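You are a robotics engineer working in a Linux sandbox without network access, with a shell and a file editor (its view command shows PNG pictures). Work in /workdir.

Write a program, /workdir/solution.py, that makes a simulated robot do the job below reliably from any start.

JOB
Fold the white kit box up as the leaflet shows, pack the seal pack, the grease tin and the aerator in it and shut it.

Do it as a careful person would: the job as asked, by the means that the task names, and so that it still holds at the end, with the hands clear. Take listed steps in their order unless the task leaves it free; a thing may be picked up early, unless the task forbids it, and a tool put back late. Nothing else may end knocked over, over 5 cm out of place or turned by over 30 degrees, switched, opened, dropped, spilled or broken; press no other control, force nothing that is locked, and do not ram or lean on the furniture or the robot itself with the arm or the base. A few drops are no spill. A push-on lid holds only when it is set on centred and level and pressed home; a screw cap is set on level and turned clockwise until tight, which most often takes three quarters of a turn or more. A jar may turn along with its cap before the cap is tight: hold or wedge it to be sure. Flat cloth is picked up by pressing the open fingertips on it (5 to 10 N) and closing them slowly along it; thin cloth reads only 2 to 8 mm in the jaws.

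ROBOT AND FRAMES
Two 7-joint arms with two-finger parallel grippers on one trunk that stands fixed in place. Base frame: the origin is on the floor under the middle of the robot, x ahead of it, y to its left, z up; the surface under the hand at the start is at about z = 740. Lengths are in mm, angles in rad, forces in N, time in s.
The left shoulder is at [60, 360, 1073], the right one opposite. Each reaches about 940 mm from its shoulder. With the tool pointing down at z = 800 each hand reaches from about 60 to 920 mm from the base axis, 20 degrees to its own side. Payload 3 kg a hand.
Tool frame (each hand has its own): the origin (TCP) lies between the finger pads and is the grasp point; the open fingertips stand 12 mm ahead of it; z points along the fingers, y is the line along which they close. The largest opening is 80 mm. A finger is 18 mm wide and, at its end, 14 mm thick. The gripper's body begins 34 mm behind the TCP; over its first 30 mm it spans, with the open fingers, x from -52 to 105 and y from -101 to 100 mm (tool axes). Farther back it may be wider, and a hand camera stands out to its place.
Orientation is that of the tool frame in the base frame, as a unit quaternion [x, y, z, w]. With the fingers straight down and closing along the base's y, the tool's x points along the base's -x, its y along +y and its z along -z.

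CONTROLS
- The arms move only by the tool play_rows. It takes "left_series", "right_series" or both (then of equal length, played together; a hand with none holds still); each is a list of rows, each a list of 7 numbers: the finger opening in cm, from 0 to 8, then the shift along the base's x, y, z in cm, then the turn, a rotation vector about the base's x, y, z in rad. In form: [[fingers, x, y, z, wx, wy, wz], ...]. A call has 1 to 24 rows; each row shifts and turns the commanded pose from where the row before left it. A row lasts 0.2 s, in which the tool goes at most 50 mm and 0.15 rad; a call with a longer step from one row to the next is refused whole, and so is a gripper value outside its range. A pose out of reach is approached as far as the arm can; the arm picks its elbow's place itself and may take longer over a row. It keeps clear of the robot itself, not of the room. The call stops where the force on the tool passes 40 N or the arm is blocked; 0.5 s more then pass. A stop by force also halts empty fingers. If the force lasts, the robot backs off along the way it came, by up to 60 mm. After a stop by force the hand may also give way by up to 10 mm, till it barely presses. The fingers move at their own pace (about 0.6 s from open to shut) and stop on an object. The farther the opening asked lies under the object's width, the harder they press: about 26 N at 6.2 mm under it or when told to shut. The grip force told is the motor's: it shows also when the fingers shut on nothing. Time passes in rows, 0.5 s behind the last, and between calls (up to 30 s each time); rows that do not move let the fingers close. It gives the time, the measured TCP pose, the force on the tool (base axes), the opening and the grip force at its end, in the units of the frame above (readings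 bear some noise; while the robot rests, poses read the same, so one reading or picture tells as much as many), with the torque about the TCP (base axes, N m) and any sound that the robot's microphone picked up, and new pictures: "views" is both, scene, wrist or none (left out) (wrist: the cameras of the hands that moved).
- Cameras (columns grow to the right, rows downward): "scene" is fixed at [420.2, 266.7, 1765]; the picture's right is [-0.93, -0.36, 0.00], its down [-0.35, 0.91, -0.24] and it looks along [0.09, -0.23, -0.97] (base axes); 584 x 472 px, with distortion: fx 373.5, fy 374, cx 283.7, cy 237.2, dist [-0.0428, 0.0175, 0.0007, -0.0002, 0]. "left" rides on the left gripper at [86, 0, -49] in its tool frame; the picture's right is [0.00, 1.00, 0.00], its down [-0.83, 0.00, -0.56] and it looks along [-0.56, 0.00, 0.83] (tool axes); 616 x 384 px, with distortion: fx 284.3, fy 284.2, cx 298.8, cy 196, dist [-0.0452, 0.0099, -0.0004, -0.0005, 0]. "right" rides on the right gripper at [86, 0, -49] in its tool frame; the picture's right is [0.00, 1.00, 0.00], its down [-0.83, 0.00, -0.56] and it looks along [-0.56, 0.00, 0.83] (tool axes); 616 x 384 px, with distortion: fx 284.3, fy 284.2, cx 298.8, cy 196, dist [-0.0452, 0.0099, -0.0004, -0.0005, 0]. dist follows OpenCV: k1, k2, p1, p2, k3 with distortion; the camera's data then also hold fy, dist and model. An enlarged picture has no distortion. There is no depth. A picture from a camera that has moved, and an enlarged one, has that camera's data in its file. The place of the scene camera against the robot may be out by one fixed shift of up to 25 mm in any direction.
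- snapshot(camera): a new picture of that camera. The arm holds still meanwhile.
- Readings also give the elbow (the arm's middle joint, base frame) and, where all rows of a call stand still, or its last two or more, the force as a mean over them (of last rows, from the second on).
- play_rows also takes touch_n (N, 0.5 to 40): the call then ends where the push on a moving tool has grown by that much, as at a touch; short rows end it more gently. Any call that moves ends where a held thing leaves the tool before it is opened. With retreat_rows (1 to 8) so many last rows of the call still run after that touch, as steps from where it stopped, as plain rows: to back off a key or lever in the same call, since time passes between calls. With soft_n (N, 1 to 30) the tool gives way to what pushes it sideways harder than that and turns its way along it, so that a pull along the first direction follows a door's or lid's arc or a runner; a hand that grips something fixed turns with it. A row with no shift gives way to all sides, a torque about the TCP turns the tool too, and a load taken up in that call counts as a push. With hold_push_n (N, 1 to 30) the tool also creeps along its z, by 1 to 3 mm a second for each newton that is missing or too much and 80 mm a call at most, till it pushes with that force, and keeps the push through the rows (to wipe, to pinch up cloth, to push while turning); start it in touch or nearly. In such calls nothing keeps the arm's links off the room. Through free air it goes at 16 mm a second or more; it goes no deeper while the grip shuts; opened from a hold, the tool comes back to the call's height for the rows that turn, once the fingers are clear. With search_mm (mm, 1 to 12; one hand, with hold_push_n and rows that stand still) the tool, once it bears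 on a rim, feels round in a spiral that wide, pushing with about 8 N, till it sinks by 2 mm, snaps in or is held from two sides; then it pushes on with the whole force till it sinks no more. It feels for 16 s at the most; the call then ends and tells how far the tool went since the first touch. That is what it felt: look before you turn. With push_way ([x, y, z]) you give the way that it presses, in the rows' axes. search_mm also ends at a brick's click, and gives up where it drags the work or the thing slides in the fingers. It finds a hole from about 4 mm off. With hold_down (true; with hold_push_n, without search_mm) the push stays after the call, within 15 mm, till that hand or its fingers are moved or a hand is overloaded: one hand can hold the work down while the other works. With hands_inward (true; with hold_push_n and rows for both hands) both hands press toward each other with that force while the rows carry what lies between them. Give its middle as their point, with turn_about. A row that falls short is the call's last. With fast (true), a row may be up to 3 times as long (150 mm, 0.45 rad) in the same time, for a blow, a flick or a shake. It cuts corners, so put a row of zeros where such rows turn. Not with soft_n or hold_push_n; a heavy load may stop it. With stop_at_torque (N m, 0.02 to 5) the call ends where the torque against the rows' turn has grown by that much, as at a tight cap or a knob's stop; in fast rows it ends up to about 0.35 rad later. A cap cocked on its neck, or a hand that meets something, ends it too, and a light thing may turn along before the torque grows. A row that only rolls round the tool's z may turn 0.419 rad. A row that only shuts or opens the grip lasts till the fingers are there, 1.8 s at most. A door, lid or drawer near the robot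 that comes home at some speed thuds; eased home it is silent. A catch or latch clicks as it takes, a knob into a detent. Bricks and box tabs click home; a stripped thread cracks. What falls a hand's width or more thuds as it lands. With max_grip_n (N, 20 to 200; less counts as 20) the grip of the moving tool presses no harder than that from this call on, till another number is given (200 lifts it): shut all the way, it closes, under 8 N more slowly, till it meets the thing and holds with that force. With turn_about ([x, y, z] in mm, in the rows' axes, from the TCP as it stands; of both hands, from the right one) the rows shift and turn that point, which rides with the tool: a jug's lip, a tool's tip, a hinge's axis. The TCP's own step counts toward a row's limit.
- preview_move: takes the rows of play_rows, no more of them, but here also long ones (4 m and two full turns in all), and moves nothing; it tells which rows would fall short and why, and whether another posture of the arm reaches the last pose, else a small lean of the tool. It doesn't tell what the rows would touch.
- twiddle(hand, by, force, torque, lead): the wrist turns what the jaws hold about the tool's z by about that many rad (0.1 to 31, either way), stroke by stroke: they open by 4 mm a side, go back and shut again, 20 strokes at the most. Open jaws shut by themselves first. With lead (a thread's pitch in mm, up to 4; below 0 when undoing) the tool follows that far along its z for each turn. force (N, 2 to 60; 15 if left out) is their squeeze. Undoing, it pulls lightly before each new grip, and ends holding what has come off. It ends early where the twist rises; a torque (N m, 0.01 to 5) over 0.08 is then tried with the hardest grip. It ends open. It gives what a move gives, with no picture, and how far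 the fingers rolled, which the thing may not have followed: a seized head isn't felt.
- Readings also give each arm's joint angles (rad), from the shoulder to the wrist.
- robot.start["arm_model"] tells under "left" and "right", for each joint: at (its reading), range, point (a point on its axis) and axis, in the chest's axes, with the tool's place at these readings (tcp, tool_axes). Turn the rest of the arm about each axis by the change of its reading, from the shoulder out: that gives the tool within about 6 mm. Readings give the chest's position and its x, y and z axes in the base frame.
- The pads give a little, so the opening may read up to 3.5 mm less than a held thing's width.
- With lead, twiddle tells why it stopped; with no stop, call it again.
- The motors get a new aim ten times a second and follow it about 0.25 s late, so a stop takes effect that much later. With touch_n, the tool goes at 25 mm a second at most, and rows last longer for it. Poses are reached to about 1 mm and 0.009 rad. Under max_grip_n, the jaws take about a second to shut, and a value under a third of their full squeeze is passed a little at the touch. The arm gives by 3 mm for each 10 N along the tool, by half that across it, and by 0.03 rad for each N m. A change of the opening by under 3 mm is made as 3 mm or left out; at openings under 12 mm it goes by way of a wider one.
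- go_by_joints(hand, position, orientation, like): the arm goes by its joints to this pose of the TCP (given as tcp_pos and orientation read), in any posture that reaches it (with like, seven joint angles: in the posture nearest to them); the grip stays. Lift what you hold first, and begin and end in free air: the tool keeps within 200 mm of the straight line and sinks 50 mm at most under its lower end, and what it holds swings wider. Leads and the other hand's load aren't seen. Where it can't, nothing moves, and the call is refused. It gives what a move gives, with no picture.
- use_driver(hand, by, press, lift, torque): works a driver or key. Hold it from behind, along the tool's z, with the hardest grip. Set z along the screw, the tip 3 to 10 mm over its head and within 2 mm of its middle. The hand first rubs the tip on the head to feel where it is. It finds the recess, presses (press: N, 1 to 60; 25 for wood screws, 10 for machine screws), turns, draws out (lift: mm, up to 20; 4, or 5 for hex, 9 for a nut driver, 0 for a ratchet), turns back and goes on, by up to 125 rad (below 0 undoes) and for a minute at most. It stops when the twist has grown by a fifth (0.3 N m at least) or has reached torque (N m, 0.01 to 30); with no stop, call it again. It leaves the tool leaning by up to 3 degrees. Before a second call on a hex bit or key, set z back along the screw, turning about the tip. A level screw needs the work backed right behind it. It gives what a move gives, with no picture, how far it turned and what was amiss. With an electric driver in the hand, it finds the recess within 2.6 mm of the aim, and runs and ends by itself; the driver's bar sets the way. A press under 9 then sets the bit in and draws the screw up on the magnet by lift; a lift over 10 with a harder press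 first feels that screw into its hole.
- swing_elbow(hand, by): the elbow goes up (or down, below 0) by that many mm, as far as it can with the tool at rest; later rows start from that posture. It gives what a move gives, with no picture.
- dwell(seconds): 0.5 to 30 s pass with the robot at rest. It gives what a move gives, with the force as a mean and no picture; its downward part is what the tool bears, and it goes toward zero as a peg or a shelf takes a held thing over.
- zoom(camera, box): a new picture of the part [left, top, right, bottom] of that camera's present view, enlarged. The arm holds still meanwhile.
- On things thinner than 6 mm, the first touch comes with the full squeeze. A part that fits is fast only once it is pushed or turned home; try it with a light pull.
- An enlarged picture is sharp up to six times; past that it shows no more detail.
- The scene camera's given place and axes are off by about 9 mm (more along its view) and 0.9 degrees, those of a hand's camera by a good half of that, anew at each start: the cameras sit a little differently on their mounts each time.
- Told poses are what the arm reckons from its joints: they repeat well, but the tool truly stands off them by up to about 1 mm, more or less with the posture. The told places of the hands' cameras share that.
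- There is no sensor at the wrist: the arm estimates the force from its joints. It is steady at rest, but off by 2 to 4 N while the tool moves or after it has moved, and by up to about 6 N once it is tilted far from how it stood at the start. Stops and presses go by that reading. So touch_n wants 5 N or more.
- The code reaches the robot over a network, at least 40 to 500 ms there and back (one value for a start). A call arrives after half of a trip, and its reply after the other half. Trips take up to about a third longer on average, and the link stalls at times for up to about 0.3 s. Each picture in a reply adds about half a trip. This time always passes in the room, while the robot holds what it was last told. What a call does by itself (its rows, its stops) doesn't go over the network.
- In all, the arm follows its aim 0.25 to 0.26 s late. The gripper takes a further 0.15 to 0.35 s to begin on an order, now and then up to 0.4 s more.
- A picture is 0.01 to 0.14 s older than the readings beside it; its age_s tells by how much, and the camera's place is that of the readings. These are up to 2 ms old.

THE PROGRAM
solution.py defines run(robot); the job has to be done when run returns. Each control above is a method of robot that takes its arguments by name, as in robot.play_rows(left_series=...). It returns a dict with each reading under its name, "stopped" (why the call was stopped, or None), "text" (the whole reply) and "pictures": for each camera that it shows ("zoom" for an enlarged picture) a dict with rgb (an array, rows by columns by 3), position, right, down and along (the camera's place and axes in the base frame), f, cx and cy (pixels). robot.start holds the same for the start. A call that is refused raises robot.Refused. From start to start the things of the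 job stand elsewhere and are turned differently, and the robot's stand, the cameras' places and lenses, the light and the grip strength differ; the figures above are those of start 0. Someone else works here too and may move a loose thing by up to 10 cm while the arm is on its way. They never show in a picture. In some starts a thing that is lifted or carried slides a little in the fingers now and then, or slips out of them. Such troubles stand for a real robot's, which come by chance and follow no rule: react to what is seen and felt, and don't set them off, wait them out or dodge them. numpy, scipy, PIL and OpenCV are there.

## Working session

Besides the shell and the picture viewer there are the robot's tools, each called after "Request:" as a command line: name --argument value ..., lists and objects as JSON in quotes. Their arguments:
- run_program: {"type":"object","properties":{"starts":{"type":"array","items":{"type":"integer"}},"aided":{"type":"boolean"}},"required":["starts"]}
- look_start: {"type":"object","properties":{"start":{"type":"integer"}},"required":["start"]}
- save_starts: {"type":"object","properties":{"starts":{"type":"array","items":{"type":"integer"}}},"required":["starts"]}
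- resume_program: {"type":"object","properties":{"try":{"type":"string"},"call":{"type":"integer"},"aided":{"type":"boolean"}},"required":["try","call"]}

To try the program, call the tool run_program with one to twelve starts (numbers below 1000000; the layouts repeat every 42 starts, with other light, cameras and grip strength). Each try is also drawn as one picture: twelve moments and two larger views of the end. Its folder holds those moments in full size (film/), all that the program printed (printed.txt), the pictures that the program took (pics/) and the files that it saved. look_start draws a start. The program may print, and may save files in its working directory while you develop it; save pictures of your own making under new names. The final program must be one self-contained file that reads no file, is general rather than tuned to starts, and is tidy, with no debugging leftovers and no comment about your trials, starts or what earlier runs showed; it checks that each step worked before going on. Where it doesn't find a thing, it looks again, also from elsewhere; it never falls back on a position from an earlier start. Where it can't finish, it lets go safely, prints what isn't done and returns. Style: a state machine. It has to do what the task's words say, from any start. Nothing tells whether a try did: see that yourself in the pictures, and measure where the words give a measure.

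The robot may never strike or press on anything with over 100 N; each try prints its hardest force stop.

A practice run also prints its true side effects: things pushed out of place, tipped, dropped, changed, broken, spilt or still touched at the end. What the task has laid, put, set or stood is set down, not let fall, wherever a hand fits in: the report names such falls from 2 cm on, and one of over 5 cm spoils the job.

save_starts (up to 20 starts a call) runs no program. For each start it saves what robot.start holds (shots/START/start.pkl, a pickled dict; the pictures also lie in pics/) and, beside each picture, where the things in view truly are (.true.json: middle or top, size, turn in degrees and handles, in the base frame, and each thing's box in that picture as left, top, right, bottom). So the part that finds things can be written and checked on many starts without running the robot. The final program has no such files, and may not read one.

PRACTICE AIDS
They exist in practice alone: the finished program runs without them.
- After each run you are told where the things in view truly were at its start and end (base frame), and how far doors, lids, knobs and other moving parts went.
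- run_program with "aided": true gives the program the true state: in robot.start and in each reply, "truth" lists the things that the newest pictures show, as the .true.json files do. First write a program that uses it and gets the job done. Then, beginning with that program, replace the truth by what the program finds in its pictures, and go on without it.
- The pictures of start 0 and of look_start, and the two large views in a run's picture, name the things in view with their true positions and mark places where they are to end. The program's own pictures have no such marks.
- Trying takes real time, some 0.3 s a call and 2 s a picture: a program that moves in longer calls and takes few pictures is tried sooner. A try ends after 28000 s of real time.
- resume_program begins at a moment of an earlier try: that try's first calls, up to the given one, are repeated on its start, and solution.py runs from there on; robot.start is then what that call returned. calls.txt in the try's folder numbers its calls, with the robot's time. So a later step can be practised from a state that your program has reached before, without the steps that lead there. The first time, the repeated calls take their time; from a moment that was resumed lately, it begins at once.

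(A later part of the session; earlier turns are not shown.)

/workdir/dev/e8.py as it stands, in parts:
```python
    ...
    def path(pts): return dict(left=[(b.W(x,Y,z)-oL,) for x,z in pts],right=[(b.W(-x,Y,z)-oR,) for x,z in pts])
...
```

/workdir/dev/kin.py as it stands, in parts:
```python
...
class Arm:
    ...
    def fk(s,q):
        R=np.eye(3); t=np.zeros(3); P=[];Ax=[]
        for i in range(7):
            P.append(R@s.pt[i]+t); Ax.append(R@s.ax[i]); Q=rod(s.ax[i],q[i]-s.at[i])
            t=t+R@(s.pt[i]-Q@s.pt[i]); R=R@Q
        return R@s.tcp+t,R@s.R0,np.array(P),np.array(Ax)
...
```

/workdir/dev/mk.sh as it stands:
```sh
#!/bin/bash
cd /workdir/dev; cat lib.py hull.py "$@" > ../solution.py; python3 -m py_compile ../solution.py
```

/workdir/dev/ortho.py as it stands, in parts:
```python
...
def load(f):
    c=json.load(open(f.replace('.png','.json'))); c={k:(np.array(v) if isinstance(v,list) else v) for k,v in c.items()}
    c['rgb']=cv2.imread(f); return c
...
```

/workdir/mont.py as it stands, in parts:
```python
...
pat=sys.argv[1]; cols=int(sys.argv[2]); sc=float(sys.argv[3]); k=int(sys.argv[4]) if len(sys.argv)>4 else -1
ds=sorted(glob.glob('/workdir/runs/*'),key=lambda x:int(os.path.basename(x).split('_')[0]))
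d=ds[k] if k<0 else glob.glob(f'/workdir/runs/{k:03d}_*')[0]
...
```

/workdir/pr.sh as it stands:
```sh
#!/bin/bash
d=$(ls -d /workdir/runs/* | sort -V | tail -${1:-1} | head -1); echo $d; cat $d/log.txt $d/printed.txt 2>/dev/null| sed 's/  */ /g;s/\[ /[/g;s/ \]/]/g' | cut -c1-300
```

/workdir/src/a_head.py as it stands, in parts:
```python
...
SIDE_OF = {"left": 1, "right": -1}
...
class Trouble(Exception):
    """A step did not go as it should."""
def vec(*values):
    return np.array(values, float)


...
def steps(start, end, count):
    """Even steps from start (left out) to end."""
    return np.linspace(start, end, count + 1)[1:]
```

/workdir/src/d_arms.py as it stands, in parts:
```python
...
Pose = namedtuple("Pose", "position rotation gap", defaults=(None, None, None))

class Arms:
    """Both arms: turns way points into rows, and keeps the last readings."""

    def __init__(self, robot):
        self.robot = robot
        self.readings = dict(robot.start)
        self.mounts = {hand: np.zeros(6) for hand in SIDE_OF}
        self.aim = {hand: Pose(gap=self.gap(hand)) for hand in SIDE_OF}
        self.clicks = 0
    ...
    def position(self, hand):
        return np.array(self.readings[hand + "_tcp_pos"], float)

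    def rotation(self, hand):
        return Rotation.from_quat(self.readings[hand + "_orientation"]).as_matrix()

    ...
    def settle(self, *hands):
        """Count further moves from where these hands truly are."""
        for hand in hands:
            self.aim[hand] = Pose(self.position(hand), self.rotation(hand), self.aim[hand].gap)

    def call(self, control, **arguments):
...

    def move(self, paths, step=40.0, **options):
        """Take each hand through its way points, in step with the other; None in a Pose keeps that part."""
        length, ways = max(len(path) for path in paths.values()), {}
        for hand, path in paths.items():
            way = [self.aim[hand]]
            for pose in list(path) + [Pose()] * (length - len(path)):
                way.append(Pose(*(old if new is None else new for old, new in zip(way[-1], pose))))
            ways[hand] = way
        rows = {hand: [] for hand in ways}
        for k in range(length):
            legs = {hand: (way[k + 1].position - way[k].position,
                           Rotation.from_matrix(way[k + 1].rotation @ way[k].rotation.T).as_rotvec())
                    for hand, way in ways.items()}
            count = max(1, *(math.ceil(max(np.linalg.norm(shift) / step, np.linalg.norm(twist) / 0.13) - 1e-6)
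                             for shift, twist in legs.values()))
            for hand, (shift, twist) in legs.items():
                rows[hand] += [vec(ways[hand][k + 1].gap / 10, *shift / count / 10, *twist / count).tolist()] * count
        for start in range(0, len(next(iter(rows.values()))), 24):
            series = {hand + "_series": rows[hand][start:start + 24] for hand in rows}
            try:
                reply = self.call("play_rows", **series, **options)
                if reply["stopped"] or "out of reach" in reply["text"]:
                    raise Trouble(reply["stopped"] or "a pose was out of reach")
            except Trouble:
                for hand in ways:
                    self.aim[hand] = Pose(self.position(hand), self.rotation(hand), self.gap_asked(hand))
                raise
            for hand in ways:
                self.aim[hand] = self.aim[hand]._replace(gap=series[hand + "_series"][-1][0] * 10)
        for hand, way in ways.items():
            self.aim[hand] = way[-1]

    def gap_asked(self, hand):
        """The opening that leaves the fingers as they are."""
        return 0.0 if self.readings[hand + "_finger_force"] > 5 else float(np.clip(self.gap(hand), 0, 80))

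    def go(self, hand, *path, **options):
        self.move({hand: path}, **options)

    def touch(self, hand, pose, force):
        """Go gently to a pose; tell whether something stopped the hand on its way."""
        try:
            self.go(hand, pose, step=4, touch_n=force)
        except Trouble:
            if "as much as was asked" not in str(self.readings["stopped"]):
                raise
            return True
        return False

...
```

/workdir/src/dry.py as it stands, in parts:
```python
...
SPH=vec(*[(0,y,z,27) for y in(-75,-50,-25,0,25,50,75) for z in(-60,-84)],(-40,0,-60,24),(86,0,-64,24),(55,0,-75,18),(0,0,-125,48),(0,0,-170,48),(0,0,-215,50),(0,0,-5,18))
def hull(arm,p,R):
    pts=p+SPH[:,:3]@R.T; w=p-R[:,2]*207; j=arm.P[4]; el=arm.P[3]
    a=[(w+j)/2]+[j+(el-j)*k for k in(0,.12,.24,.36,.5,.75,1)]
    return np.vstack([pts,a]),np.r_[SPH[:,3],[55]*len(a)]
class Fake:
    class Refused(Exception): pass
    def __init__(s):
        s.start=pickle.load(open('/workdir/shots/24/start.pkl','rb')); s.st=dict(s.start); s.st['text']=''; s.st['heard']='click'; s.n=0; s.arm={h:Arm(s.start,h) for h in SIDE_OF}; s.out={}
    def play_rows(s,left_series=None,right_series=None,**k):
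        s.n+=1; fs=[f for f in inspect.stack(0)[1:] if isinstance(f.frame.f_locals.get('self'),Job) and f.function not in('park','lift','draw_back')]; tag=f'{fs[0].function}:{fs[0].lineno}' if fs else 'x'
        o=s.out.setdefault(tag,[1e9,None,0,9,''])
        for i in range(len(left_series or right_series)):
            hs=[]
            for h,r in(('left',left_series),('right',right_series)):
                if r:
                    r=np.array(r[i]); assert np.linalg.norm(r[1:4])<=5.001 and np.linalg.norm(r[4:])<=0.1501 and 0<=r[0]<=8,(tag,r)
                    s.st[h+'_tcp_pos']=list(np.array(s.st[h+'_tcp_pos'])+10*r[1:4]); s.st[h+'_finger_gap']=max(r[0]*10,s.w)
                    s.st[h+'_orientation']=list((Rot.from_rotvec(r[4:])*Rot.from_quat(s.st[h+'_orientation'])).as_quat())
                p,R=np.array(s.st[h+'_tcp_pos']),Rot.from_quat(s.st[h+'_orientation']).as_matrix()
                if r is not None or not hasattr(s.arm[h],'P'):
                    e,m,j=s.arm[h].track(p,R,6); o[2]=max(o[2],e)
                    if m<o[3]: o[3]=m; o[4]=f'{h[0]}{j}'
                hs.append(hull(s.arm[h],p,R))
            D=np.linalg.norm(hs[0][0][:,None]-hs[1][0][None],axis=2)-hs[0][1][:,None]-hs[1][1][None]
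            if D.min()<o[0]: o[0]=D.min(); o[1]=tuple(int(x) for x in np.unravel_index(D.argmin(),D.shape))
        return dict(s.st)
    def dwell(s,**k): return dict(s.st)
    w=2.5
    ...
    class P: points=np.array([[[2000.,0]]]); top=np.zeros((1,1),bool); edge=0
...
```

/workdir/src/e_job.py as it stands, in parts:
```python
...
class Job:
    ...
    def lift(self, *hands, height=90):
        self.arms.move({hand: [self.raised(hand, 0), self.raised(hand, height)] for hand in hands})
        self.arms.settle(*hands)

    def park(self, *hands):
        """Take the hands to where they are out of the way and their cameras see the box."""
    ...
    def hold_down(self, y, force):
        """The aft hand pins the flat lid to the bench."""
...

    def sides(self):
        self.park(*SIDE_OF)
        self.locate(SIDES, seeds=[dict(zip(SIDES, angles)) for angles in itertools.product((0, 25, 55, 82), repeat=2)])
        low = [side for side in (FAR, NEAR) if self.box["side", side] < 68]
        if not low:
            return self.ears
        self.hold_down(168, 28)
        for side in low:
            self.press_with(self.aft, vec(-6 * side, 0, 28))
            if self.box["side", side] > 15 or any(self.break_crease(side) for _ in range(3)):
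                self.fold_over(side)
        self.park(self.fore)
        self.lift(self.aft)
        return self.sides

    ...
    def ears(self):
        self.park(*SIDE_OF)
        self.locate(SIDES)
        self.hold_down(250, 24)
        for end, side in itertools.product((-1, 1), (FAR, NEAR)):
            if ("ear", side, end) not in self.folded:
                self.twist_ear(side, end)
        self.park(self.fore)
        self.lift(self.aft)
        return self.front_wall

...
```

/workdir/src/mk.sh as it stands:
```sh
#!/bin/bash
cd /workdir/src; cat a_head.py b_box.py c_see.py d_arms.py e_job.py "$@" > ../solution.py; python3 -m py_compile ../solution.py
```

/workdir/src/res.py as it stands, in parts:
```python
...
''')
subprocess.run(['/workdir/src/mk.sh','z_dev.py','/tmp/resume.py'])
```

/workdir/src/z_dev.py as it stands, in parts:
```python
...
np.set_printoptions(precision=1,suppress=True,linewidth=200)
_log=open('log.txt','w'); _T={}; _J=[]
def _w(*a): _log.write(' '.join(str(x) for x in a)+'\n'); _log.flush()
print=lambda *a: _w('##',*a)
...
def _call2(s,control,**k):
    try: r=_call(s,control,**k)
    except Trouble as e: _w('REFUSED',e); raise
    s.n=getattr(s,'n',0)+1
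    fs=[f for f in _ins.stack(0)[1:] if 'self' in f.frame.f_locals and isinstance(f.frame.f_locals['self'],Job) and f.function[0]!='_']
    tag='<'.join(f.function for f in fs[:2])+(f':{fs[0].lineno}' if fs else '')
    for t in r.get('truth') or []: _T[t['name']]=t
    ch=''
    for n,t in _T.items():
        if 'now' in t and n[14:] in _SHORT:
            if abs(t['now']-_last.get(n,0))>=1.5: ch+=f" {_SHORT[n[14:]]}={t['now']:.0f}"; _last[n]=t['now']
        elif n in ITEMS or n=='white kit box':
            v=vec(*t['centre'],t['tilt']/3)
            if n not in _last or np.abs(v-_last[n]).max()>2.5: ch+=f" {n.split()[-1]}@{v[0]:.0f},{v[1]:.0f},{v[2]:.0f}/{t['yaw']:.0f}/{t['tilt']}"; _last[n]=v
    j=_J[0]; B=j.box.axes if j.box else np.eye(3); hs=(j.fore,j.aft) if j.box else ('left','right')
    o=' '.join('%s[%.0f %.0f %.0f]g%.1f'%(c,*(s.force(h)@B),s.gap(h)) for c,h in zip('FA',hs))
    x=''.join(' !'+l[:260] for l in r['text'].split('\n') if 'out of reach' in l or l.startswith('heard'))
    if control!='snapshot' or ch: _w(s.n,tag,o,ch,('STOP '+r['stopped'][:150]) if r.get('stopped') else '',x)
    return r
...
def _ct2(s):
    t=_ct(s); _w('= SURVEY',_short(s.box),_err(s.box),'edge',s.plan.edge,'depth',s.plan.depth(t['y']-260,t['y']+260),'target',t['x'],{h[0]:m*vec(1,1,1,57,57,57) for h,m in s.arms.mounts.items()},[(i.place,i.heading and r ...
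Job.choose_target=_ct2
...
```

```bash
cd /workdir && ./pr.sh | tail -n +24
```

```text
28 carry<clear:1222 F[-0 1 1]g57.5 A[-1 -1 1]g80.0 
>> clear at 28 clock 41.2
>> place at 28 clock 41.2
29 park<place:651 F[-1 1 0]g80.0 A[-1 -0 1]g80.0 
= LOCATE x=579.3 y=11.5 yaw=175.6 sup 306 0.70 err [0.8 1.4] 0.4
32 place:801 F[0 1 1]g80.0 A[-0 0 3]g80.0 
34 place:803 F[1 -0 0]g80.0 A[-0 0 2]g80.0 
35 place:804 F[-0 -0 5]g80.0 A[-4 2 7]g79.8 
36 place:807 F[0 4 6]g80.0 A[-1 6 10]g79.8 box@570,86,741/177/0 
37 lift<place:640 F[0 -0 1]g80.0 A[-0 1 2]g80.0 
>> place at 37 clock 55.5
38 park<place:651 F[0 1 0]g80.0 A[-2 -2 1]g80.0 
= LOCATE x=568.6 y=88.1 yaw=177.4 sup 308 0.68 err [0.5 2.] -0.4
41 place:801 F[-0 -1 -0]g80.0 A[-1 0 1]g80.0 
43 place:803 F[-0 1 0]g80.0 A[-1 -0 2]g80.0 
44 place:804 F[-1 -1 3]g80.0 A[-2 -2 4]g79.8 
45 place:807 F[1 2 3]g80.0 A[1 4 7]g80.0 box@562,97,741/178/0 
46 lift<place:640 F[-1 -1 1]g80.0 A[1 1 2]g80.0 
>> place at 46 clock 67.1
47 park<place:651 F[1 -0 0]g80.0 A[-1 -1 2]g80.0 
= LOCATE x=560.8 y=99.2 yaw=178.3 sup 279 0.65 err [0.2 2.2] -0.3
>> sides at 49 clock 69.1
50 park<sides:651 F[-0 1 1]g80.0 A[-2 -1 2]g80.0 
= LOCATE x=560.8 y=99.2 yaw=178.3 side+=-0.0 side-=3.1 sup 271 0.64 err [0.2 2.2] -0.3
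53 hold_down<sides:822 F[0 0 0]g80.0 A[-1 3 3]g80.0 
55 hold_down<sides:824 F[-1 -1 1]g80.0 A[-1 2 2]g80.0 
56 hold_down<sides:825 F[-0 -0 0]g80.0 A[-6 4 23]g80.0 
57 press_with<hold_down:664 F[-0 -0 0]g80.0 A[-5 2 25]g80.0 
58 press_with<hold_down:664 F[-0 -0 0]g80.0 A[-2 0 26]g80.0 
59 press_with<sides:664 F[-1 -0 0]g80.0 A[-4 0 29]g80.0 
60 press_with<sides:664 F[-0 -0 0]g80.0 A[-4 0 29]g80.0 
61 break_crease<<genexpr>:861 F[0 0 1]g80.0 A[-4 0 29]g80.0 
62 break_crease<<genexpr>:864 F[-1 -0 6]g79.8 A[-4 0 29]g80.0 
63 break_crease<<genexpr>:867 F[14 2 2]g80.0 A[-5 1 30]g80.0 box@559,98,742/179/0 
64 break_crease<<genexpr>:869 F[15 -0 -2]g80.0 A[-6 1 31]g80.0 lid=2 ls=10 
65 break_crease<<genexpr>:869 F[15 0 -1]g80.0 A[-8 1 31]g80.0 box@557,97,751/179/3 lid=4 ls=17 
66 break_crease<<genexpr>:869 F[1 -0 -0]g80.0 A[-7 1 30]g80.0 box@557,98,742/179/0 lid=0 ls=11 
67 break_crease<<genexpr>:877 F[0 1 1]g80.0 A[-7 0 31]g80.0 
68 break_crease<<genexpr>:861 F[0 1 1]g80.0 A[-7 1 31]g80.0 
69 break_crease<<genexpr>:864 F[-2 -1 6]g79.8 A[-7 1 30]g80.0 
70 break_crease<<genexpr>:867 F[6 0 5]g80.0 A[-7 1 31]g80.0 
71 break_crease<<genexpr>:869 F[6 2 -1]g80.0 A[-7 1 31]g80.0 ls=22 
72 break_crease<<genexpr>:869 F[10 2 -0]g80.0 A[-8 1 32]g80.0 ls=33 
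73 break_crease<<genexpr>:869 F[9 3 2]g80.0 A[-7 1 31]g80.0 ls=54 
74 break_crease<<genexpr>:876 F[9 2 2]g80.0 A[-8 1 31]g80.0 
75 break_crease<<genexpr>:877 F[-1 -0 1]g80.0 A[-7 1 30]g80.0 ls=28 
76 fold_over<sides:885 F[0 1 1]g80.0 A[-7 0 30]g80.0 
77 fold_over<sides:887 F[1 1 2]g80.0 A[-8 1 31]g80.0 
78 fold_over<sides:889 F[5 0 11]g80.0 A[-7 0 30]g80.0 lfe=-2 ls=137 
79 fold_over<sides:892 F[4 0 10]g80.0 A[-7 1 30]g80.0 lfe=-7 lbe=-7 ls=139 
80 fold_over<sides:893 F[1 -0 -0]g80.0 A[-7 1 31]g80.0 lfe=-1 lbe=-1 ls=82 
81 press_with<sides:664 F[0 -0 -0]g80.0 A[1 -2 26]g80.0 
82 press_with<sides:664 F[0 -0 -0]g80.0 A[3 -1 26]g80.0 
83 break_crease<<genexpr>:861 F[1 -0 2]g80.0 A[3 -0 26]g79.8 
84 break_crease<<genexpr>:864 F[0 1 4]g80.0 A[4 0 25]g79.8 
85 break_crease<<genexpr>:867 F[-17 -1 11]g80.0 A[6 1 24]g79.8 box@560,96,742/179/0 
86 break_crease<<genexpr>:869 F[-12 -3 -1]g80.0 A[6 2 24]g79.8 lid=2 rs=6 
87 break_crease<<genexpr>:869 F[-15 -4 -2]g80.0 A[8 3 23]g79.6 box@563,95,751/178/3 lid=5 rs=10 
88 break_crease<<genexpr>:869 F[-16 -4 4]g80.0 A[10 4 22]g78.9 box@568,94,744/177/1 lid=0 rs=39 
89 break_crease<<genexpr>:876 F[-15 -4 5]g80.0 A[10 4 22]g78.9 
90 break_crease<<genexpr>:877 F[1 0 1]g80.0 A[8 4 23]g78.9 rs=18 
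91 fold_over<sides:885 F[1 1 0]g80.0 A[8 4 23]g78.9 
92 fold_over<sides:887 F[1 0 1]g80.0 A[7 4 24]g78.9 
93 fold_over<sides:889 F[-6 1 14]g80.0 A[8 4 23]g78.9 box@567,94,741/177/0 rfe=-3 rbe=-3 rs=138 
94 fold_over<sides:892 F[-3 1 11]g80.0 A[8 4 23]g78.9 rfe=-11 rbe=-11 rs=141 
95 fold_over<sides:893 F[-0 -0 0]g80.0 A[8 3 22]g78.9 rfe=-1 rbe=-1 rs=83 
96 park<sides:651 F[0 -1 0]g80.0 A[7 4 24]g78.9 
97 lift<sides:640 F[-0 -1 -0]g80.0 A[0 1 1]g80.0 box@564,94,742/177/0 
>> sides at 97 clock 167.9
98 park<sides:651 F[1 -0 2]g80.0 A[-0 -0 2]g80.0 
= LOCATE x=563.5 y=95.9 yaw=177.0 side+=81.3 side-=82.4 sup 259 0.69 err [0.6 1.9] -0.0
>> ears at 100 clock 170.7
101 park<ears:651 F[0 -1 0]g80.0 A[1 -2 2]g80.0 
= LOCATE x=563.4 y=95.7 yaw=177.0 side+=81.3 side-=82.3 sup 255 0.69 err [0.6 1.7] -0.0
104 hold_down<ears:822 F[-0 -0 1]g80.0 A[-0 1 2]g80.0 
106 hold_down<ears:824 F[-0 -0 1]g80.0 A[-0 3 2]g80.0 
107 hold_down<ears:825 F[-0 -0 1]g80.0 A[-6 2 19]g80.0 
108 press_with<hold_down:664 F[-0 -0 1]g80.0 A[-4 1 23]g80.0 
109 press_with<hold_down:664 F[-0 -0 1]g80.0 A[1 -1 21]g80.0 
110 twist_ear<ears:917 F[-1 -0 0]g40.0 A[0 -1 22]g80.0 
111 twist_ear<ears:919 F[-0 0 1]g40.0 A[0 -1 22]g80.0 
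112 grip_card<twist_ear:654 F[1 1 1]g2.3 A[0 -1 22]g80.0 ls=90 
113 twist_ear<ears:921 F[-3 6 -1]g2.3 A[1 -1 22]g80.0 lid=3 bw=-3 lfe=134 
114 twist_ear<ears:922 F[-2 7 -1]g2.3 A[1 -1 22]g80.0 
115 twist_ear<ears:924 F[-1 5 -1]g2.3 A[1 -0 22]g80.0 lfe=84 ls=89 
116 twist_ear<ears:927 F[1 -0 0]g24.4 A[1 -1 21]g80.0 lid=1 bw=-1 lfe=79 ls=82 
117 twist_ear<ears:928 F[0 -0 0]g24.4 A[1 -1 22]g80.0 
118 twist_ear<ears:917 F[-0 1 1]g40.2 A[2 -1 20]g80.0 
119 twist_ear<ears:919 F[0 0 1]g40.2 A[1 -1 21]g80.0 
120 grip_card<twist_ear:654 F[2 0 1]g2.3 A[1 -1 22]g80.0 rs=89 
121 twist_ear<ears:921 F[3 6 -2]g2.3 A[0 -1 22]g80.0 rfe=134 
122 twist_ear<ears:922 F[3 6 -2]g2.3 A[0 -1 22]g80.0 
123 twist_ear<ears:924 F[1 4 0]g2.3 A[0 -1 22]g80.0 rfe=84 
124 twist_ear<ears:927 F[-0 1 1]g24.4 A[0 -1 22]g80.0 rfe=79 rs=84 
125 twist_ear<ears:928 F[1 -0 -0]g24.4 A[-0 -1 22]g80.0 
126 twist_ear<ears:917 F[-0 -1 0]g40.2 A[0 -1 22]g80.0 
127 twist_ear<ears:919 F[-0 -1 1]g40.2 A[0 -1 21]g80.0 
128 grip_card<twist_ear:654 F[-0 -1 1]g2.3 A[0 -1 22]g80.0 ls=90 
129 twist_ear<ears:921 F[0 4 -1]g2.3 A[-1 -1 21]g80.0 box@561,95,743/177/0 lid=3 bw=-3 lbe=136 
130 twist_ear<ears:922 F[-0 3 -1]g2.3 A[-1 -1 22]g80.0 
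131 twist_ear<ears:924 F[0 -0 -0]g2.3 A[-1 -1 22]g80.0 lbe=85 
132 twist_ear<ears:927 F[-0 -2 1]g24.2 A[-1 -1 22]g80.0 lid=1 bw=-1 lbe=80 ls=82 
133 twist_ear<ears:928 F[-0 -1 -0]g24.2 A[-1 -1 22]g80.0 
134 twist_ear<ears:917 F[1 -1 0]g40.2 A[-0 -1 22]g80.0 
135 twist_ear<ears:919 F[-0 -0 0]g40.2 A[-1 -1 23]g80.0 
136 grip_card<twist_ear:654 F[-2 0 1]g2.3 A[-1 -1 22]g80.0 rs=91 
137 twist_ear<ears:921 F[-2 4 -2]g2.3 A[0 -1 22]g80.0 box@564,94,742/177/0 rbe=135 
138 twist_ear<ears:922 F[-2 4 -2]g2.3 A[0 -1 22]g80.0 
139 twist_ear<ears:924 F[-2 0 1]g2.3 A[0 -1 22]g80.0 rbe=85 
140 twist_ear<ears:927 F[-0 -1 0]g24.4 A[0 -1 22]g80.0 rbe=80 rs=84 
141 twist_ear<ears:928 F[-1 -0 -2]g24.4 A[0 -0 22]g80.0 !left hand out of reach, approached as far as the arm can: row 3 (row 3: the arm would meet the other arm; short by 3.0 mm and 0.0 rad)
## ears: a pose was out of reach
142 let_go:1336 F[-1 -0 -2]g46.2 A[0 -1 22]g80.0 
143 draw_back<let_go:1061 F[-1 -0 -2]g46.2 A[0 -1 22]g80.0 !left hand out of reach, approached as far as the arm can: row 1 (row 1: the arm would meet the other arm; short by 17.0 mm and 0.0 rad)
## while letting go: a pose was out of reach
## Not done: ears, front_wall, back_wall, wings, flap, pack, tuck_wings, tuck_flap, inspect
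```

```bash
cd /workdir/src && python3 dry.py 45 563,96,177 | tr ';' '\n'; grep -n "hold_down\|hold(" ../dev/w_truth_ok.py | head; cat ../dev/kin.py
```

```text
(563.0, 96.0, 177.0) calls 213 break_crease:867 clear 44(0, 14)
 break_crease:869 clear 45(0, 14)
 fold_over:889 clear 29(14, 14)
 fold_over:893 clear 35(14, 14)
 twist_ear:921 clear 38(12, 14)
 twist_ear:924 clear 38(12, 14)
 twist_ear:927 clear 40(12, 14)
 twist_ear:928 clear 44(1, 22)
 ears:903 clear 40(1, 22)
 roll_inner_wall:1003 clear 4(0, 14)
 roll_inner_wall:1006 clear 6(0, 14)
 roll_inner_wall:1008 clear 12(0, 14)
 roll_inner_wall:1009 clear 13(0, 14)
 front_wall:939 clear 13(0, 14)
 front_wall:940 clear 13(0, 14)
 front_wall:941 clear 12(1, 14)
 back_wall:1049 clear 34(19, 12)
 back_wall:1051 clear 12(19, 12)
 back_wall:1054 clear 30(19, 12)
 tuck_wings:1277 clear 31(12, 12)
 tuck_wings:1281 clear 24(12, 12)
 tuck_wings:1283 clear 36(12, 12)
 tuck_flap:1307 clear 23(0, 14)
 tuck_flap:1308 clear 24(0, 14)
 tuck_flap:1309 clear 39(0, 14)
51:    def hold(s,h,p,R,P,g=80,side=0):
220:        s.hold(H,(0,168),s.R(H,90,0,24),28); s.rep('hold')
230:        s.hold(H,(0,250),s.R(H,90,0,24),24)
import numpy as np
from scipy.spatial.transform import Rotation as Rot
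def rod(a,t):
    K=np.array([[0,-a[2],a[1]],[a[2],0,-a[0]],[-a[1],a[0],0]]); return np.eye(3)+np.sin(t)*K+(1-np.cos(t))*K@K
class Arm:
    def __init__(s,start,h):
        m=start['arm_model'][h]; s.at=np.array(m['at']); s.rng=np.array(m['range']); c=np.array(start['chest position'])
        s.pt=np.array(m['point'])+c; s.ax=np.array(m['axis']); s.tcp=np.array(m['tcp'])+c; s.R0=np.array(m['tool_axes']).T; s.q=s.at.copy()
    def fk(s,q):
        R=np.eye(3); t=np.zeros(3); P=[];Ax=[]
        for i in range(7):
            P.append(R@s.pt[i]+t); Ax.append(R@s.ax[i]); Q=rod(s.ax[i],q[i]-s.at[i])
            t=t+R@(s.pt[i]-Q@s.pt[i]); R=R@Q
        return R@s.tcp+t,R@s.R0,np.array(P),np.array(Ax)
    def track(s,p,R,n=8):
        q=s.q
        for k in range(n):
            p0,R0,P,Ax=s.fk(q); e=np.r_[(p-p0)/300,Rot.from_matrix(R@R0.T).as_rotvec()]
            J=np.vstack([np.cross(Ax,p0-P).T/300,Ax.T])
            lo=q-s.rng[:,0]; hi=s.rng[:,1]-q
            w=np.ones(7); dq=J.T@np.linalg.solve(J@J.T+1e-4*np.eye(6),e)
            w[((lo<1e-3)&(dq<0))|((hi<1e-3)&(dq>0))]=0; Jw=J*w
            Ji=Jw.T@np.linalg.inv(Jw@Jw.T+1e-4*np.eye(6))
            g=np.clip(0.5-lo,0,None)-np.clip(0.5-hi,0,None); g[2]+=-0.02*q[2]
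            dq=Ji@e+(np.eye(7)-Ji@Jw)@(g*w)*(0.15 if k<n-3 else 0)
            q=np.clip(q+dq*min(1,0.3/np.abs(dq).max()),*s.rng.T)
        s.q=q; p0,R0,s.P,s.Ax=s.fk(q); m=np.minimum(q-s.rng[:,0],s.rng[:,1]-q)
        return np.linalg.norm(p-p0)+300*Rot.from_matrix(R@R0.T).magnitude(),m.min(),int(m.argmin())+1
```

View /workdir/runs/062_start24/film.png

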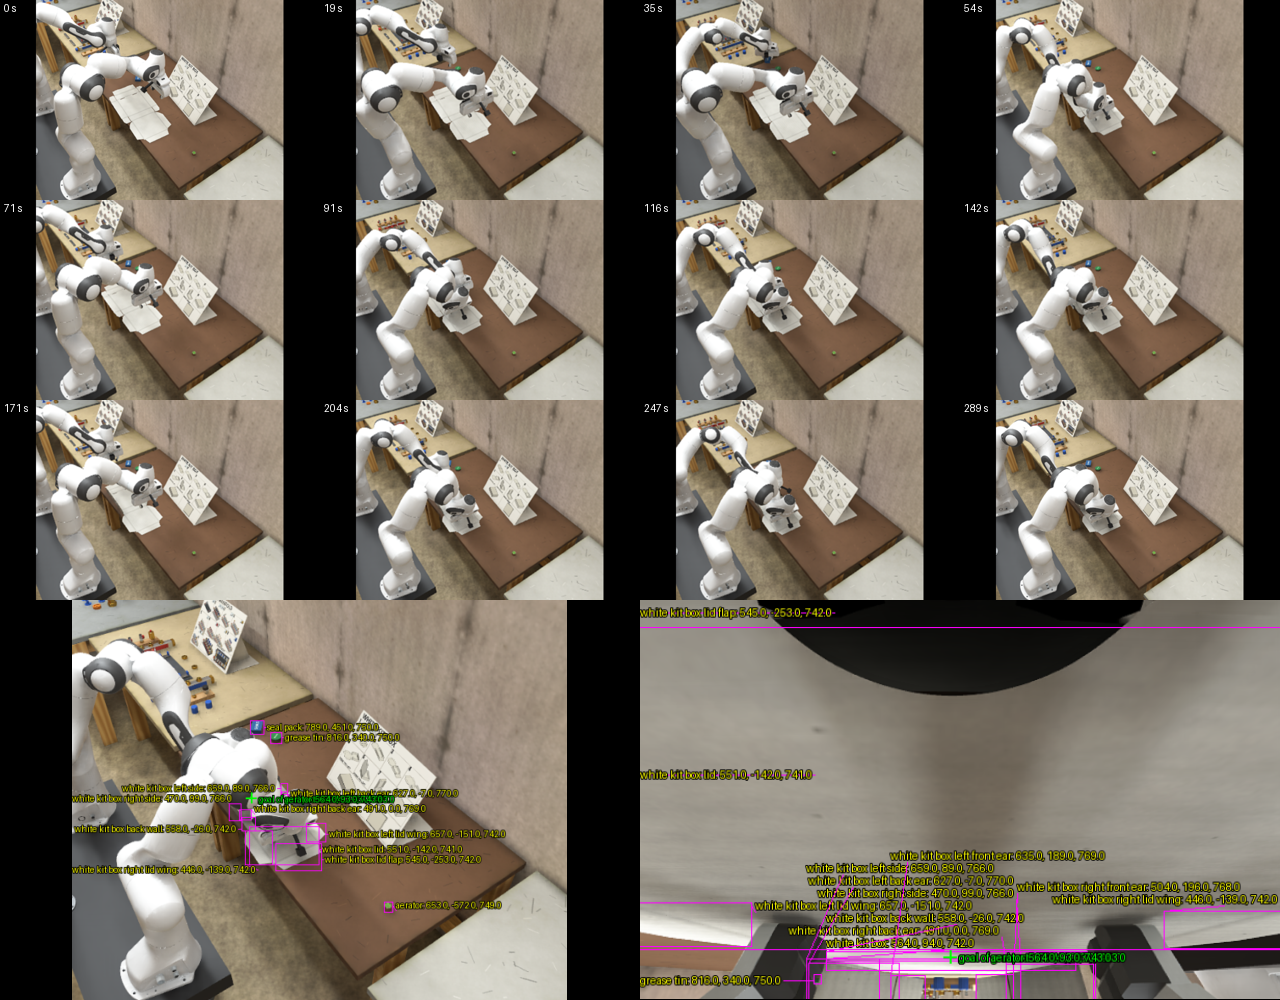

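```bash
cd /workdir/src && python3 - <<'E'
p='z_dev.py'; s=open(p).read()
s=s.replace("    if control!='snapshot' or ch:","    if control=='play_rows': _q.write(repr((s.n,tag,[list(map(float,s.readings[h+'_joint angles'])) for h in SIDE_OF],'meet' in r['text']))+'\\n'); _q.flush()\n    if control!='snapshot' or ch:")
s=s.replace("_log=open('log.txt','w');","_log=open('log.txt','w'); _q=open('q.txt','w');")
open(p,'w').write(s)
E
cat > /workdir/solution.py <<'E'
def run(robot):
    s=robot.start
    for k in s:
        if 'joint' in k or 'elbow' in k or 'tcp' in k or 'orient' in k: print(k,s[k])
E
```

```text
(no output)
```

Request:
resume_program --try "062_start24" --call 141

```text
start 24: the program ran to its end; ended at 286 s after 0 calls; force stops 0; side effects: kit box lid is still touched; picture: runs/063_start24/film.png
truly, at the start (base frame, mm): white kit box middle [580.0, 10.0, 741.0], turned 176.0 degrees; seal pack middle [757.0, 238.0, 750.0], turned 52.0 degrees; white kit box inside top [580.0, 8.0, 743.0], turned 176.0 degrees; grease tin middle [816.0, 340.0, 750.0], turned -145.0 degrees; aerator middle [653.0, -572.0, 749.0], turned 133.0 degrees; white kit box left lid wing middle [667.0, -237.0, 741.0], turned to 0.0 degrees (shut 90.0, open 0.0); white kit box lid middle [561.0, -226.0, 741.0], turned to 0.0 degrees (shut 90.0, open 0.0); white kit box inner wall middle [594.0, 184.0, 741.0], turned to 0.0 degrees (shut 90.0, open 0.0); white kit box wall top middle [591.0, 157.0, 741.0], turned to -0.0 degrees (shut 90.0, open 0.0); white kit box lid flap middle [553.0, -336.0, 741.0], turned to 0.0 degrees (shut 90.0, open 0.0); white kit box front wall middle [589.0, 130.0, 741.0], turned to -0.0 degrees (shut 90.0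, open 0.0); white kit box back wall middle [570.0, -111.0, 741.0], turned to -0.0 degrees (shut 90.0, open 0.0); white kit box right front ear middle [474.0, 141.0, 741.0], turned to -0.0 degrees (shut 90.0, open 0.0); white kit box left back ear middle [686.0, -119.0, 741.0], turned to 0.0 degrees (shut 90.0, open 0.0); white kit box right lid wing middle [456.0, -221.0, 741.0], turned to 0.0 degrees (shut 90.0, open 0.0); white kit box left front ear middle [705.0, 123.0, 741.0], turned to -0.0 degrees (shut 90.0, open 0.0)
truly, at the end (base frame, mm): white kit box middle [564.0, 94.0, 742.0], turned 177.0 degrees; seal pack middle [789.0, 451.0, 750.0], turned 53.0 degrees; white kit box inside top [564.0, 93.0, 743.0], turned 177.0 degrees; grease tin middle [816.0, 340.0, 750.0], turned -145.0 degrees; aerator middle [653.0, -572.0, 749.0], turned 133.0 degrees; white kit box lid middle [551.0, -142.0, 741.0], turned to 1.1 degrees (shut 90.0, open 0.0); white kit box right back ear middle [491.0, 0.0, 769.0], turned to 79.7 degrees (shut 90.0, open 0.0); white kit box back wall middle [558.0, -26.0, 742.0], turned to -1.4 degrees (shut 90.0, open 0.0); white kit box lid flap middle [545.0, -253.0, 742.0], turned to 0.1 degrees (shut 90.0, open 0.0); white kit box left lid wing middle [657.0, -151.0, 742.0], turned to 0.1 degrees (shut 90.0, open 0.0); white kit box right lid wing middle [446.0, -139.0, 742.0], turned to 0.1 degrees (shut 90.0, open 0.0); white kit box right side middle [470.0, 99.0, 766.0], turned to 83.8 degrees (shut 90.0, open 0.0); white kit box left back ear middle [627.0, -7.0, 770.0], turned to 80.3 degrees (shut 90.0, open 0.0); white kit box left side middle [659.0, 89.0, 766.0], turned to 82.5 degrees (shut 90.0, open 0.0); white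 kit box right front ear middle [504.0, 196.0, 768.0], turned to 79.3 degrees (shut 90.0, open 0.0); white kit box left front ear middle [635.0, 189.0, 769.0], turned to 79.3 degrees (shut 90.0, open 0.0)
truly, parts that move: white kit box left lid wing turns from 90 (shut) to 0 (open) degrees: 0 at the start, 0 to 0.1 on the way, 0.1 at the end; white kit box lid turns from 90 (shut) to 0 (open) degrees: 0 at the start, 0 to 4.7 on the way, 1.1 at the end; white kit box inner wall turns from 90 (shut) to 0 (open) degrees: 0 at the start, 0 to 0 on the way, -0 at the end; white kit box wall top turns from 90 (shut) to 0 (open) degrees: -0 at the start, -0 to -0 on the way, -0 at the end; white kit box lid flap turns from 90 (shut) to 0 (open) degrees: 0 at the start, 0 to 0.1 on the way, 0.1 at the end; white kit box front wall turns from 90 (shut) to 0 (open) degrees: -0 at the start, -0 to 0.7 on the way, 0.6 at the end; white kit box back wall turns from 90 (shut) to 0 (open) degrees: -0 at the start, -2.9 to 1.3 on the way, -1.4 at the end; white kit box right front ear turns from 90 (shut) to 0 (open) degrees: -0 at the start, -10.8 to 134.4 on the way, 79.3 at the end
left_tcp_pos [509.9, 0.4, 821.4]
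left_orientation [0.077, 0.997, 0.0, 0.0]
left_joint angles [0.464, 0.494, 0.202, 2.115, -0.182, 0.55, 0.644]
left_elbow [250.1, 245.7, 1313.0]
right_tcp_pos [551.7, -151.5, 757.5]
right_orientation [-0.674, 0.709, 0.143, 0.151]
right_joint angles [-0.045, 0.607, 0.424, 2.262, 0.756, 0.23, -1.962]
right_elbow [302.9, -337.0, 1290.1]
left joints allow a turn about the tool's z of [2.618, 0.0]
```

```bash
cd /workdir/src && cat > /tmp/q.py <<'E'
import sys,pickle,numpy as np
sys.path.insert(0,'/workdir/dev'); from kin import Arm
np.set_printoptions(precision=0,suppress=True,linewidth=200)
st=pickle.load(open('/workdir/shots/24/start.pkl','rb'))
for h,q in(('left',[0.464, 0.494, 0.202, 2.115, -0.182, 0.55, 0.644]),('right',[-0.045, 0.607, 0.424, 2.262, 0.756, 0.23, -1.962])):
    a=Arm(st,h); p,R,P,Ax=a.fk(np.array(q)); print(h,p); print(P); print((Ax*100)); print(a.rng*57.3)
E
python3 /tmp/q.py
```

```text
left [510.   1. 820.]
[[  60.  360. 1073.]
 [  60.  360. 1073.]
 [ 194.  293. 1351.]
 [ 250.  246. 1313.]
 [ 449.   64. 1028.]
 [ 449.   64. 1028.]
 [ 510.    0.  920.]]
[[   0.    0. -100.]
 [  45.   89.    0.]
 [ -42.   21.  -88.]
 [  60.   80.  -10.]
 [ -36.   37.   85.]
 [  72.   70.   -0.]
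 [   0.   -0.  100.]]
[[-164.  164.]
 [ -99.   99.]
 [-164.  164.]
 [   6.  174.]
 [-164.  164.]
 [ -33.  179.]
 [-209.  119.]]
right [ 551. -151.  757.]
[[  60. -360. 1073.]
 [  60. -360. 1073.]
 [ 240. -368. 1333.]
 [ 303. -337. 1290.]
 [ 467. -201.  960.]
 [ 467. -201.  960.]
 [ 549. -192.  848.]]
[[  0.   0. 100.]
 [  5. 100.   0.]
 [ 57.  -3.  82.]
 [-30.  93.  23.]
 [ 23.  31. -92.]
 [ 42.  83.  38.]
 [  2.  41. -91.]]
[[-164.  164.]
 [ -99.   99.]
 [-164.  164.]
 [   6.  174.]
 [-164.  164.]
 [ -33.  179.]
 [-209.  119.]]
```

```bash
cd /workdir/src && python3 - <<'E'
p='dry.py'; s=open(p).read()
old=s[s.index('def hull'):s.index('class Fake')]
new='''def hull(arm,p,R):
    pts=p+SPH[:,:3]@R.T; w=p-R[:,2]*207; j=arm.P[4]; el=arm.P[3]; u=-arm.Ax[4]*np.sign(-arm.Ax[4]@(el-j)); b=arm.Ax[5]
    a=[(w+j)/2,j,j+45*b,j+85*b,j+85*b+60*u,j+75*b+120*u,j+35*b+180*u,j+240*u,j+(el-j)*.8,el]
    return np.vstack([pts,a]),np.r_[SPH[:,3],[52,52,52,48,40,40,48,58,60,70]]
'''
s=s.replace(old,new)
s=s.replace("        return dict(s.st)\n    def dwell","        if os.environ.get('Q') and os.environ['Q'] in tag: print(tag,np.round(s.arm['left'].q,2),np.round(s.arm['right'].q,2))\n        return dict(s.st)\n    def dwell")
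open(p,'w').write(s)
E
Q=twist_ear:928 python3 dry.py 40 563,96,177 | tr ';' '\n'; cat >> /tmp/q.py <<'E'
src=open('/workdir/src/dry.py').read(); vec=lambda *a: np.array(a,float)
exec(src[src.index('SPH='):src.index('class Fake')])
hs=[]
for h,q in(('left',[0.464, 0.494, 0.202, 2.115, -0.182, 0.55, 0.644]),('right',[-0.045, 0.607, 0.424, 2.262, 0.756, 0.23, -1.962])):
    a=Arm(st,h); p,R,a.P,a.Ax=a.fk(np.array(q)); hs.append(hull(a,p,R))
D=np.linalg.norm(hs[0][0][:,None]-hs[1][0][None],axis=2)-hs[0][1][:,None]-hs[1][1][None]; print(D.min(),np.unravel_index(D.argmin(),D.shape))
E
python3 /tmp/q.py | tail -1
```

```text
twist_ear:928 [ 0.67  0.52 -0.36  2.09  0.32  0.59 -0.08] [ 0.12  0.62  0.27  2.22  0.98  0.28 -2.13]
twist_ear:928 [ 0.08  0.3   0.23  2.43 -0.17  0.42 -2.62] [ 0.12  0.62  0.27  2.22  0.98  0.28 -2.13]
twist_ear:928 [ 0.35  0.68  0.25  1.78 -0.24  0.72 -2.35] [ 0.12  0.62  0.27  2.22  0.98  0.28 -2.13]
twist_ear:928 [ 0.99  0.49 -0.3   2.12  0.27  0.56  0.34] [ 0.12  0.62  0.27  2.22  0.98  0.28 -2.13]
(563.0, 96.0, 177.0) calls 213 break_crease:861 clear 10(14, 24)
 break_crease:869 clear 39(18, 24)
 fold_over:889 clear 29(14, 14)
 fold_over:893 clear 12(14, 24)
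 sides:839 clear 3(14, 24)
 twist_ear:917 clear 6(18, 24)
 twist_ear:919 clear 11(19, 24)
 grip_card:654 clear 11(19, 24)
 twist_ear:921 clear 6(19, 24)
 twist_ear:924 clear 31(19, 24)
 twist_ear:927 clear 31(19, 24)
 twist_ear:928 clear 16(1, 24)
 ears:903 clear 5(1, 24)
 roll_inner_wall:1003 clear 4(0, 14)
 roll_inner_wall:1006 clear 6(0, 14)
 roll_inner_wall:1008 clear 12(0, 14)
 roll_inner_wall:1009 clear 13(0, 14)
 front_wall:939 clear 13(0, 14)
 front_wall:940 clear 13(0, 14)
 front_wall:941 clear 12(1, 14)
 back_wall:1049 clear 34(19, 12)
 back_wall:1051 clear 12(19, 12)
 back_wall:1054 clear 30(19, 12)
 flap:1116 clear -10(19, 24)
 flap:1119 clear 5(19, 24)
 tuck_wings:1277 clear 31(12, 12)
 tuck_wings:1281 clear 24(12, 12)
 tuck_wings:1283 clear 33(24, 25)
 tuck_flap:1307 clear 23(0, 14)
 tuck_flap:1308 clear 24(0, 14)
 tuck_flap:1309 clear 39(0, 14)
29.475118983189347 (np.int64(1), np.int64(24))
```

```bash
cd /workdir/src && python3 - <<'E'
p='d_arms.py'; s=open(p).read()
old=s[s.index('    def move(self'):s.index('    def gap_asked')]
new='''    def move(self, paths, step=40.0, **options):
        """Take each hand through its way points, in step with the other; None in a Pose keeps that part."""
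        aims, rows = {hand: self.aim[hand] for hand in paths}, []
        for poses in itertools.zip_longest(*paths.values(), fillvalue=Pose()):
            ends = {hand: Pose(*(old if new is None else new for old, new in zip(aims[hand], pose)))
                    for hand, pose in zip(paths, poses)}
            legs = {hand: between(aims[hand], ends[hand]) for hand in paths}
            count = max(1, *(math.ceil(max(np.linalg.norm(shift) / step, np.linalg.norm(twist) / 0.13) - 1e-6)
                             for shift, twist in legs.values()))
            rows += [{hand: Pose(aims[hand].position + shift * t,
                                 Rotation.from_rotvec(twist * t).as_matrix() @ aims[hand].rotation, ends[hand].gap)
                      for hand, (shift, twist) in legs.items()} for t in steps(0, 1, count)]
            aims = ends
        while rows:
            played, rows = rows[:24], rows[24:]
            if not self.play(played, **options):
                self.play(played[-1:], **options)

    def play(self, rows, **options):
        """Play poses as the rows of one call; tell whether the arms could follow all of them."""
        series = {}
        for hand in rows[0]:
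            way = [self.aim[hand]] + [row[hand] for row in rows]
            legs = [between(a, b) for a, b in zip(way, way[1:])]
            series[hand + "_series"] = [vec(pose.gap / 10, *shift / 10, *twist).tolist()
                                        for pose, (shift, twist) in zip(way[1:], legs)]
        reply = self.call("play_rows", **series, **options)
        self.aim.update(rows[-1])
        if reply["stopped"]:
            for hand in rows[0]:
                self.aim[hand] = Pose(self.position(hand), self.rotation(hand), self.gap_asked(hand))
            raise Trouble(reply["stopped"])
        short = [hand for hand in rows[0] if hand + " hand out of reach" in reply["text"]]
        self.settle(*short)
        for hand in short:
            shift, twist = between(self.aim[hand], rows[-1][hand])
            if np.linalg.norm(shift) > 9 or np.linalg.norm(twist) > 0.08:
                raise Trouble(f"the {hand} hand could not reach a pose")
        return not short

'''
s=s.replace(old,new)
s=s.replace('''class Arms:''','''def between(a, b):
    """The shift and the rotation vector that lead from one pose to another."""
    return b.position - a.position, Rotation.from_matrix(b.rotation @ a.rotation.T).as_rotvec()


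class Arms:''')
open(p,'w').write(s)
p='e_job.py'; s=open(p).read()
s=s.replace('''        self.park(self.fore)
        self.lift(self.aft)
''','''        self.let_up()
''')
s=s.replace('''    def sides(self):''','''    def let_up(self):
        self.arms.shift(self.fore, self.way(0, -90, 10))
        self.park(self.fore)
        self.lift(self.aft)

    def sides(self):''')
s=s.replace("self.hold_down(250, 24)","self.hold_down(285, 24)")
open(p,'w').write(s)
E
./mk.sh z_dev.py
```

```text
(no output)
```

```bash
cd /workdir && cat > lg.py <<'E'
"""lg.py [n last runs | run numbers >= 50] [-c ctx] [-s state] : condensed logs"""
import sys,glob,re
a=sys.argv[1:]; ctx=5; st=None; brief='-b' in a
if brief: a.remove('-b')
if '-c' in a: i=a.index('-c'); ctx=int(a[i+1]); del a[i:i+2]
if '-s' in a: i=a.index('-s'); st=a[i+1].split(','); del a[i:i+2]
R=sorted(glob.glob('/workdir/runs/*'),key=lambda d:int(d.split('/')[-1].split('_')[0]))
a=list(map(int,a)) or [1]
R=R[-a[0]:] if a[0]<50 else [d for d in R if int(d.split('/')[-1].split('_')[0]) in a]
def sq(l): return re.sub(r' +',' ',l).replace('[ ','[').replace(' ]',']').replace('array','').replace('-0 ','0 ').replace('-0]','0]').replace('g80.0','').rstrip()[:260]
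for d in R:
    print('==',d.split('/')[-1])
    try: L=open(d+'/log.txt').read().split('\n')
    except FileNotFoundError: L=[]
    cur=None; show=set()
    for i,l in enumerate(L):
        if l.startswith('>>'): cur=l.split()[1]
        if st:
            if cur in st: show.add(i)
            continue
        if l.startswith('##') and ':' in l and 'Not done' not in l: show|=set(range(max(0,i-ctx),i+1))
        if l.startswith(('##','REFUSED','= SURVEY')) or 'out of reach' in l or ('STOP' in l and 'as much as' not in l) or (not brief and l.startswith('= LOC')): show.add(i)
    for i in sorted(show): print(sq(L[i]))
    try: print(open(d+'/printed.txt').read()[-1200:],end='')
    except FileNotFoundError: pass
E
```

```text
(no output)
```

Request:
run_program --starts '[24]' --aided true

```text
start 24: the program ran to its end; ended at 426 s after 216 calls; force stops 0; side effects: none; picture: runs/064_start24/film.png
truly, at the start (base frame, mm): white kit box middle [580.0, 10.0, 741.0], turned 176.0 degrees; seal pack middle [757.0, 238.0, 750.0], turned 52.0 degrees; white kit box inside top [580.0, 8.0, 743.0], turned 176.0 degrees; grease tin middle [816.0, 340.0, 750.0], turned -145.0 degrees; aerator middle [653.0, -572.0, 749.0], turned 133.0 degrees; white kit box left lid wing middle [667.0, -237.0, 741.0], turned to 0.0 degrees (shut 90.0, open 0.0); white kit box lid middle [561.0, -226.0, 741.0], turned to 0.0 degrees (shut 90.0, open 0.0); white kit box inner wall middle [594.0, 184.0, 741.0], turned to 0.0 degrees (shut 90.0, open 0.0); white kit box wall top middle [591.0, 157.0, 741.0], turned to -0.0 degrees (shut 90.0, open 0.0); white kit box lid flap middle [553.0, -336.0, 741.0], turned to 0.0 degrees (shut 90.0, open 0.0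); white kit box front wall middle [589.0, 130.0, 741.0], turned to -0.0 degrees (shut 90.0, open 0.0); white kit box back wall middle [570.0, -111.0, 741.0], turned to -0.0 degrees (shut 90.0, open 0.0); white kit box right front ear middle [474.0, 141.0, 741.0], turned to -0.0 degrees (shut 90.0, open 0.0); white kit box left back ear middle [686.0, -119.0, 741.0], turned to 0.0 degrees (shut 90.0, open 0.0); white kit box right lid wing middle [456.0, -221.0, 741.0], turned to 0.0 degrees (shut 90.0, open 0.0); white kit box left front ear middle [705.0, 123.0, 741.0], turned to -0.0 degrees (shut 90.0, open 0.0)
truly, at the end (base frame, mm): white kit box middle [556.0, 186.0, 741.0], turned -180.0 degrees; seal pack middle [784.0, 451.0, 750.0], turned 52.0 degrees; white kit box inside top [556.0, 184.0, 743.0], turned -180.0 degrees; grease tin middle [816.0, 340.0, 750.0], turned -145.0 degrees; aerator middle [653.0, -572.0, 749.0], turned 133.0 degrees; white kit box wall top middle [555.0, 280.0, 790.0], turned to 81.4 degrees (shut 90.0, open 0.0); white kit box front wall middle [555.0, 283.0, 766.0], turned to 89.5 degrees (shut 90.0, open 0.0); white kit box right front ear middle [493.0, 279.0, 765.0], turned to 89.6 degrees (shut 90.0, open 0.0); white kit box inner wall middle [555.0, 276.0, 767.0], turned to 97.6 degrees (shut 90.0, open 0.0); white kit box left front ear middle [618.0, 280.0, 766.0], turned to 89.9 degrees (shut 90.0, open 0.0); white kit box lid flap middle [559.0, -106.0, 898.0], turned to 0.0 degrees (shut 90.0, open 0.0); white kit box right side middle [465.0, 185.0, 766.0], turned to 90.4 degrees (shut 90.0, open 0.0); white kit box left side middle [648.0, 187.0, 766.0], turned to 88.6 degrees (shut 90.0, open 0.0); white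 kit box right back ear middle [492.0, 90.0, 765.0], turned to 85.8 degrees (shut 90.0, open 0.0); white kit box left back ear middle [622.0, 90.0, 766.0], turned to 83.1 degrees (shut 90.0, open 0.0); white kit box lid middle [558.0, -21.0, 826.0], turned to 7.0 degrees (shut 90.0, open 0.0)
truly, parts that move: white kit box left lid wing turns from 90 (shut) to 0 (open) degrees: 0 at the start, 0 to 0.1 on the way, 0.1 at the end; white kit box lid turns from 90 (shut) to 0 (open) degrees: 0 at the start, -1.6 to 15.2 on the way, 7 at the end; white kit box inner wall turns from 90 (shut) to 0 (open) degrees: 0 at the start, 0 to 107.7 on the way, 97.6 at the end; white kit box wall top turns from 90 (shut) to 0 (open) degrees: -0 at the start, -0 to 97.5 on the way, 81.4 at the end; white kit box lid flap turns from 90 (shut) to 0 (open) degrees: 0 at the start, -9.2 to 0.1 on the way, 0 at the end; white kit box front wall turns from 90 (shut) to 0 (open) degrees: -0 at the start, -0 to 91.2 on the way, 89.5 at the end; white kit box back wall turns from 90 (shut) to 0 (open) degrees: -0 at the start, -2.9 to 86.7 on the way, 32.9 at the end; white kit box right front ear turns from 90 (shut) to 0 (open) degrees: -0 at the start, -9.7 to 134.1 on the way, 89.6 at the end
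```

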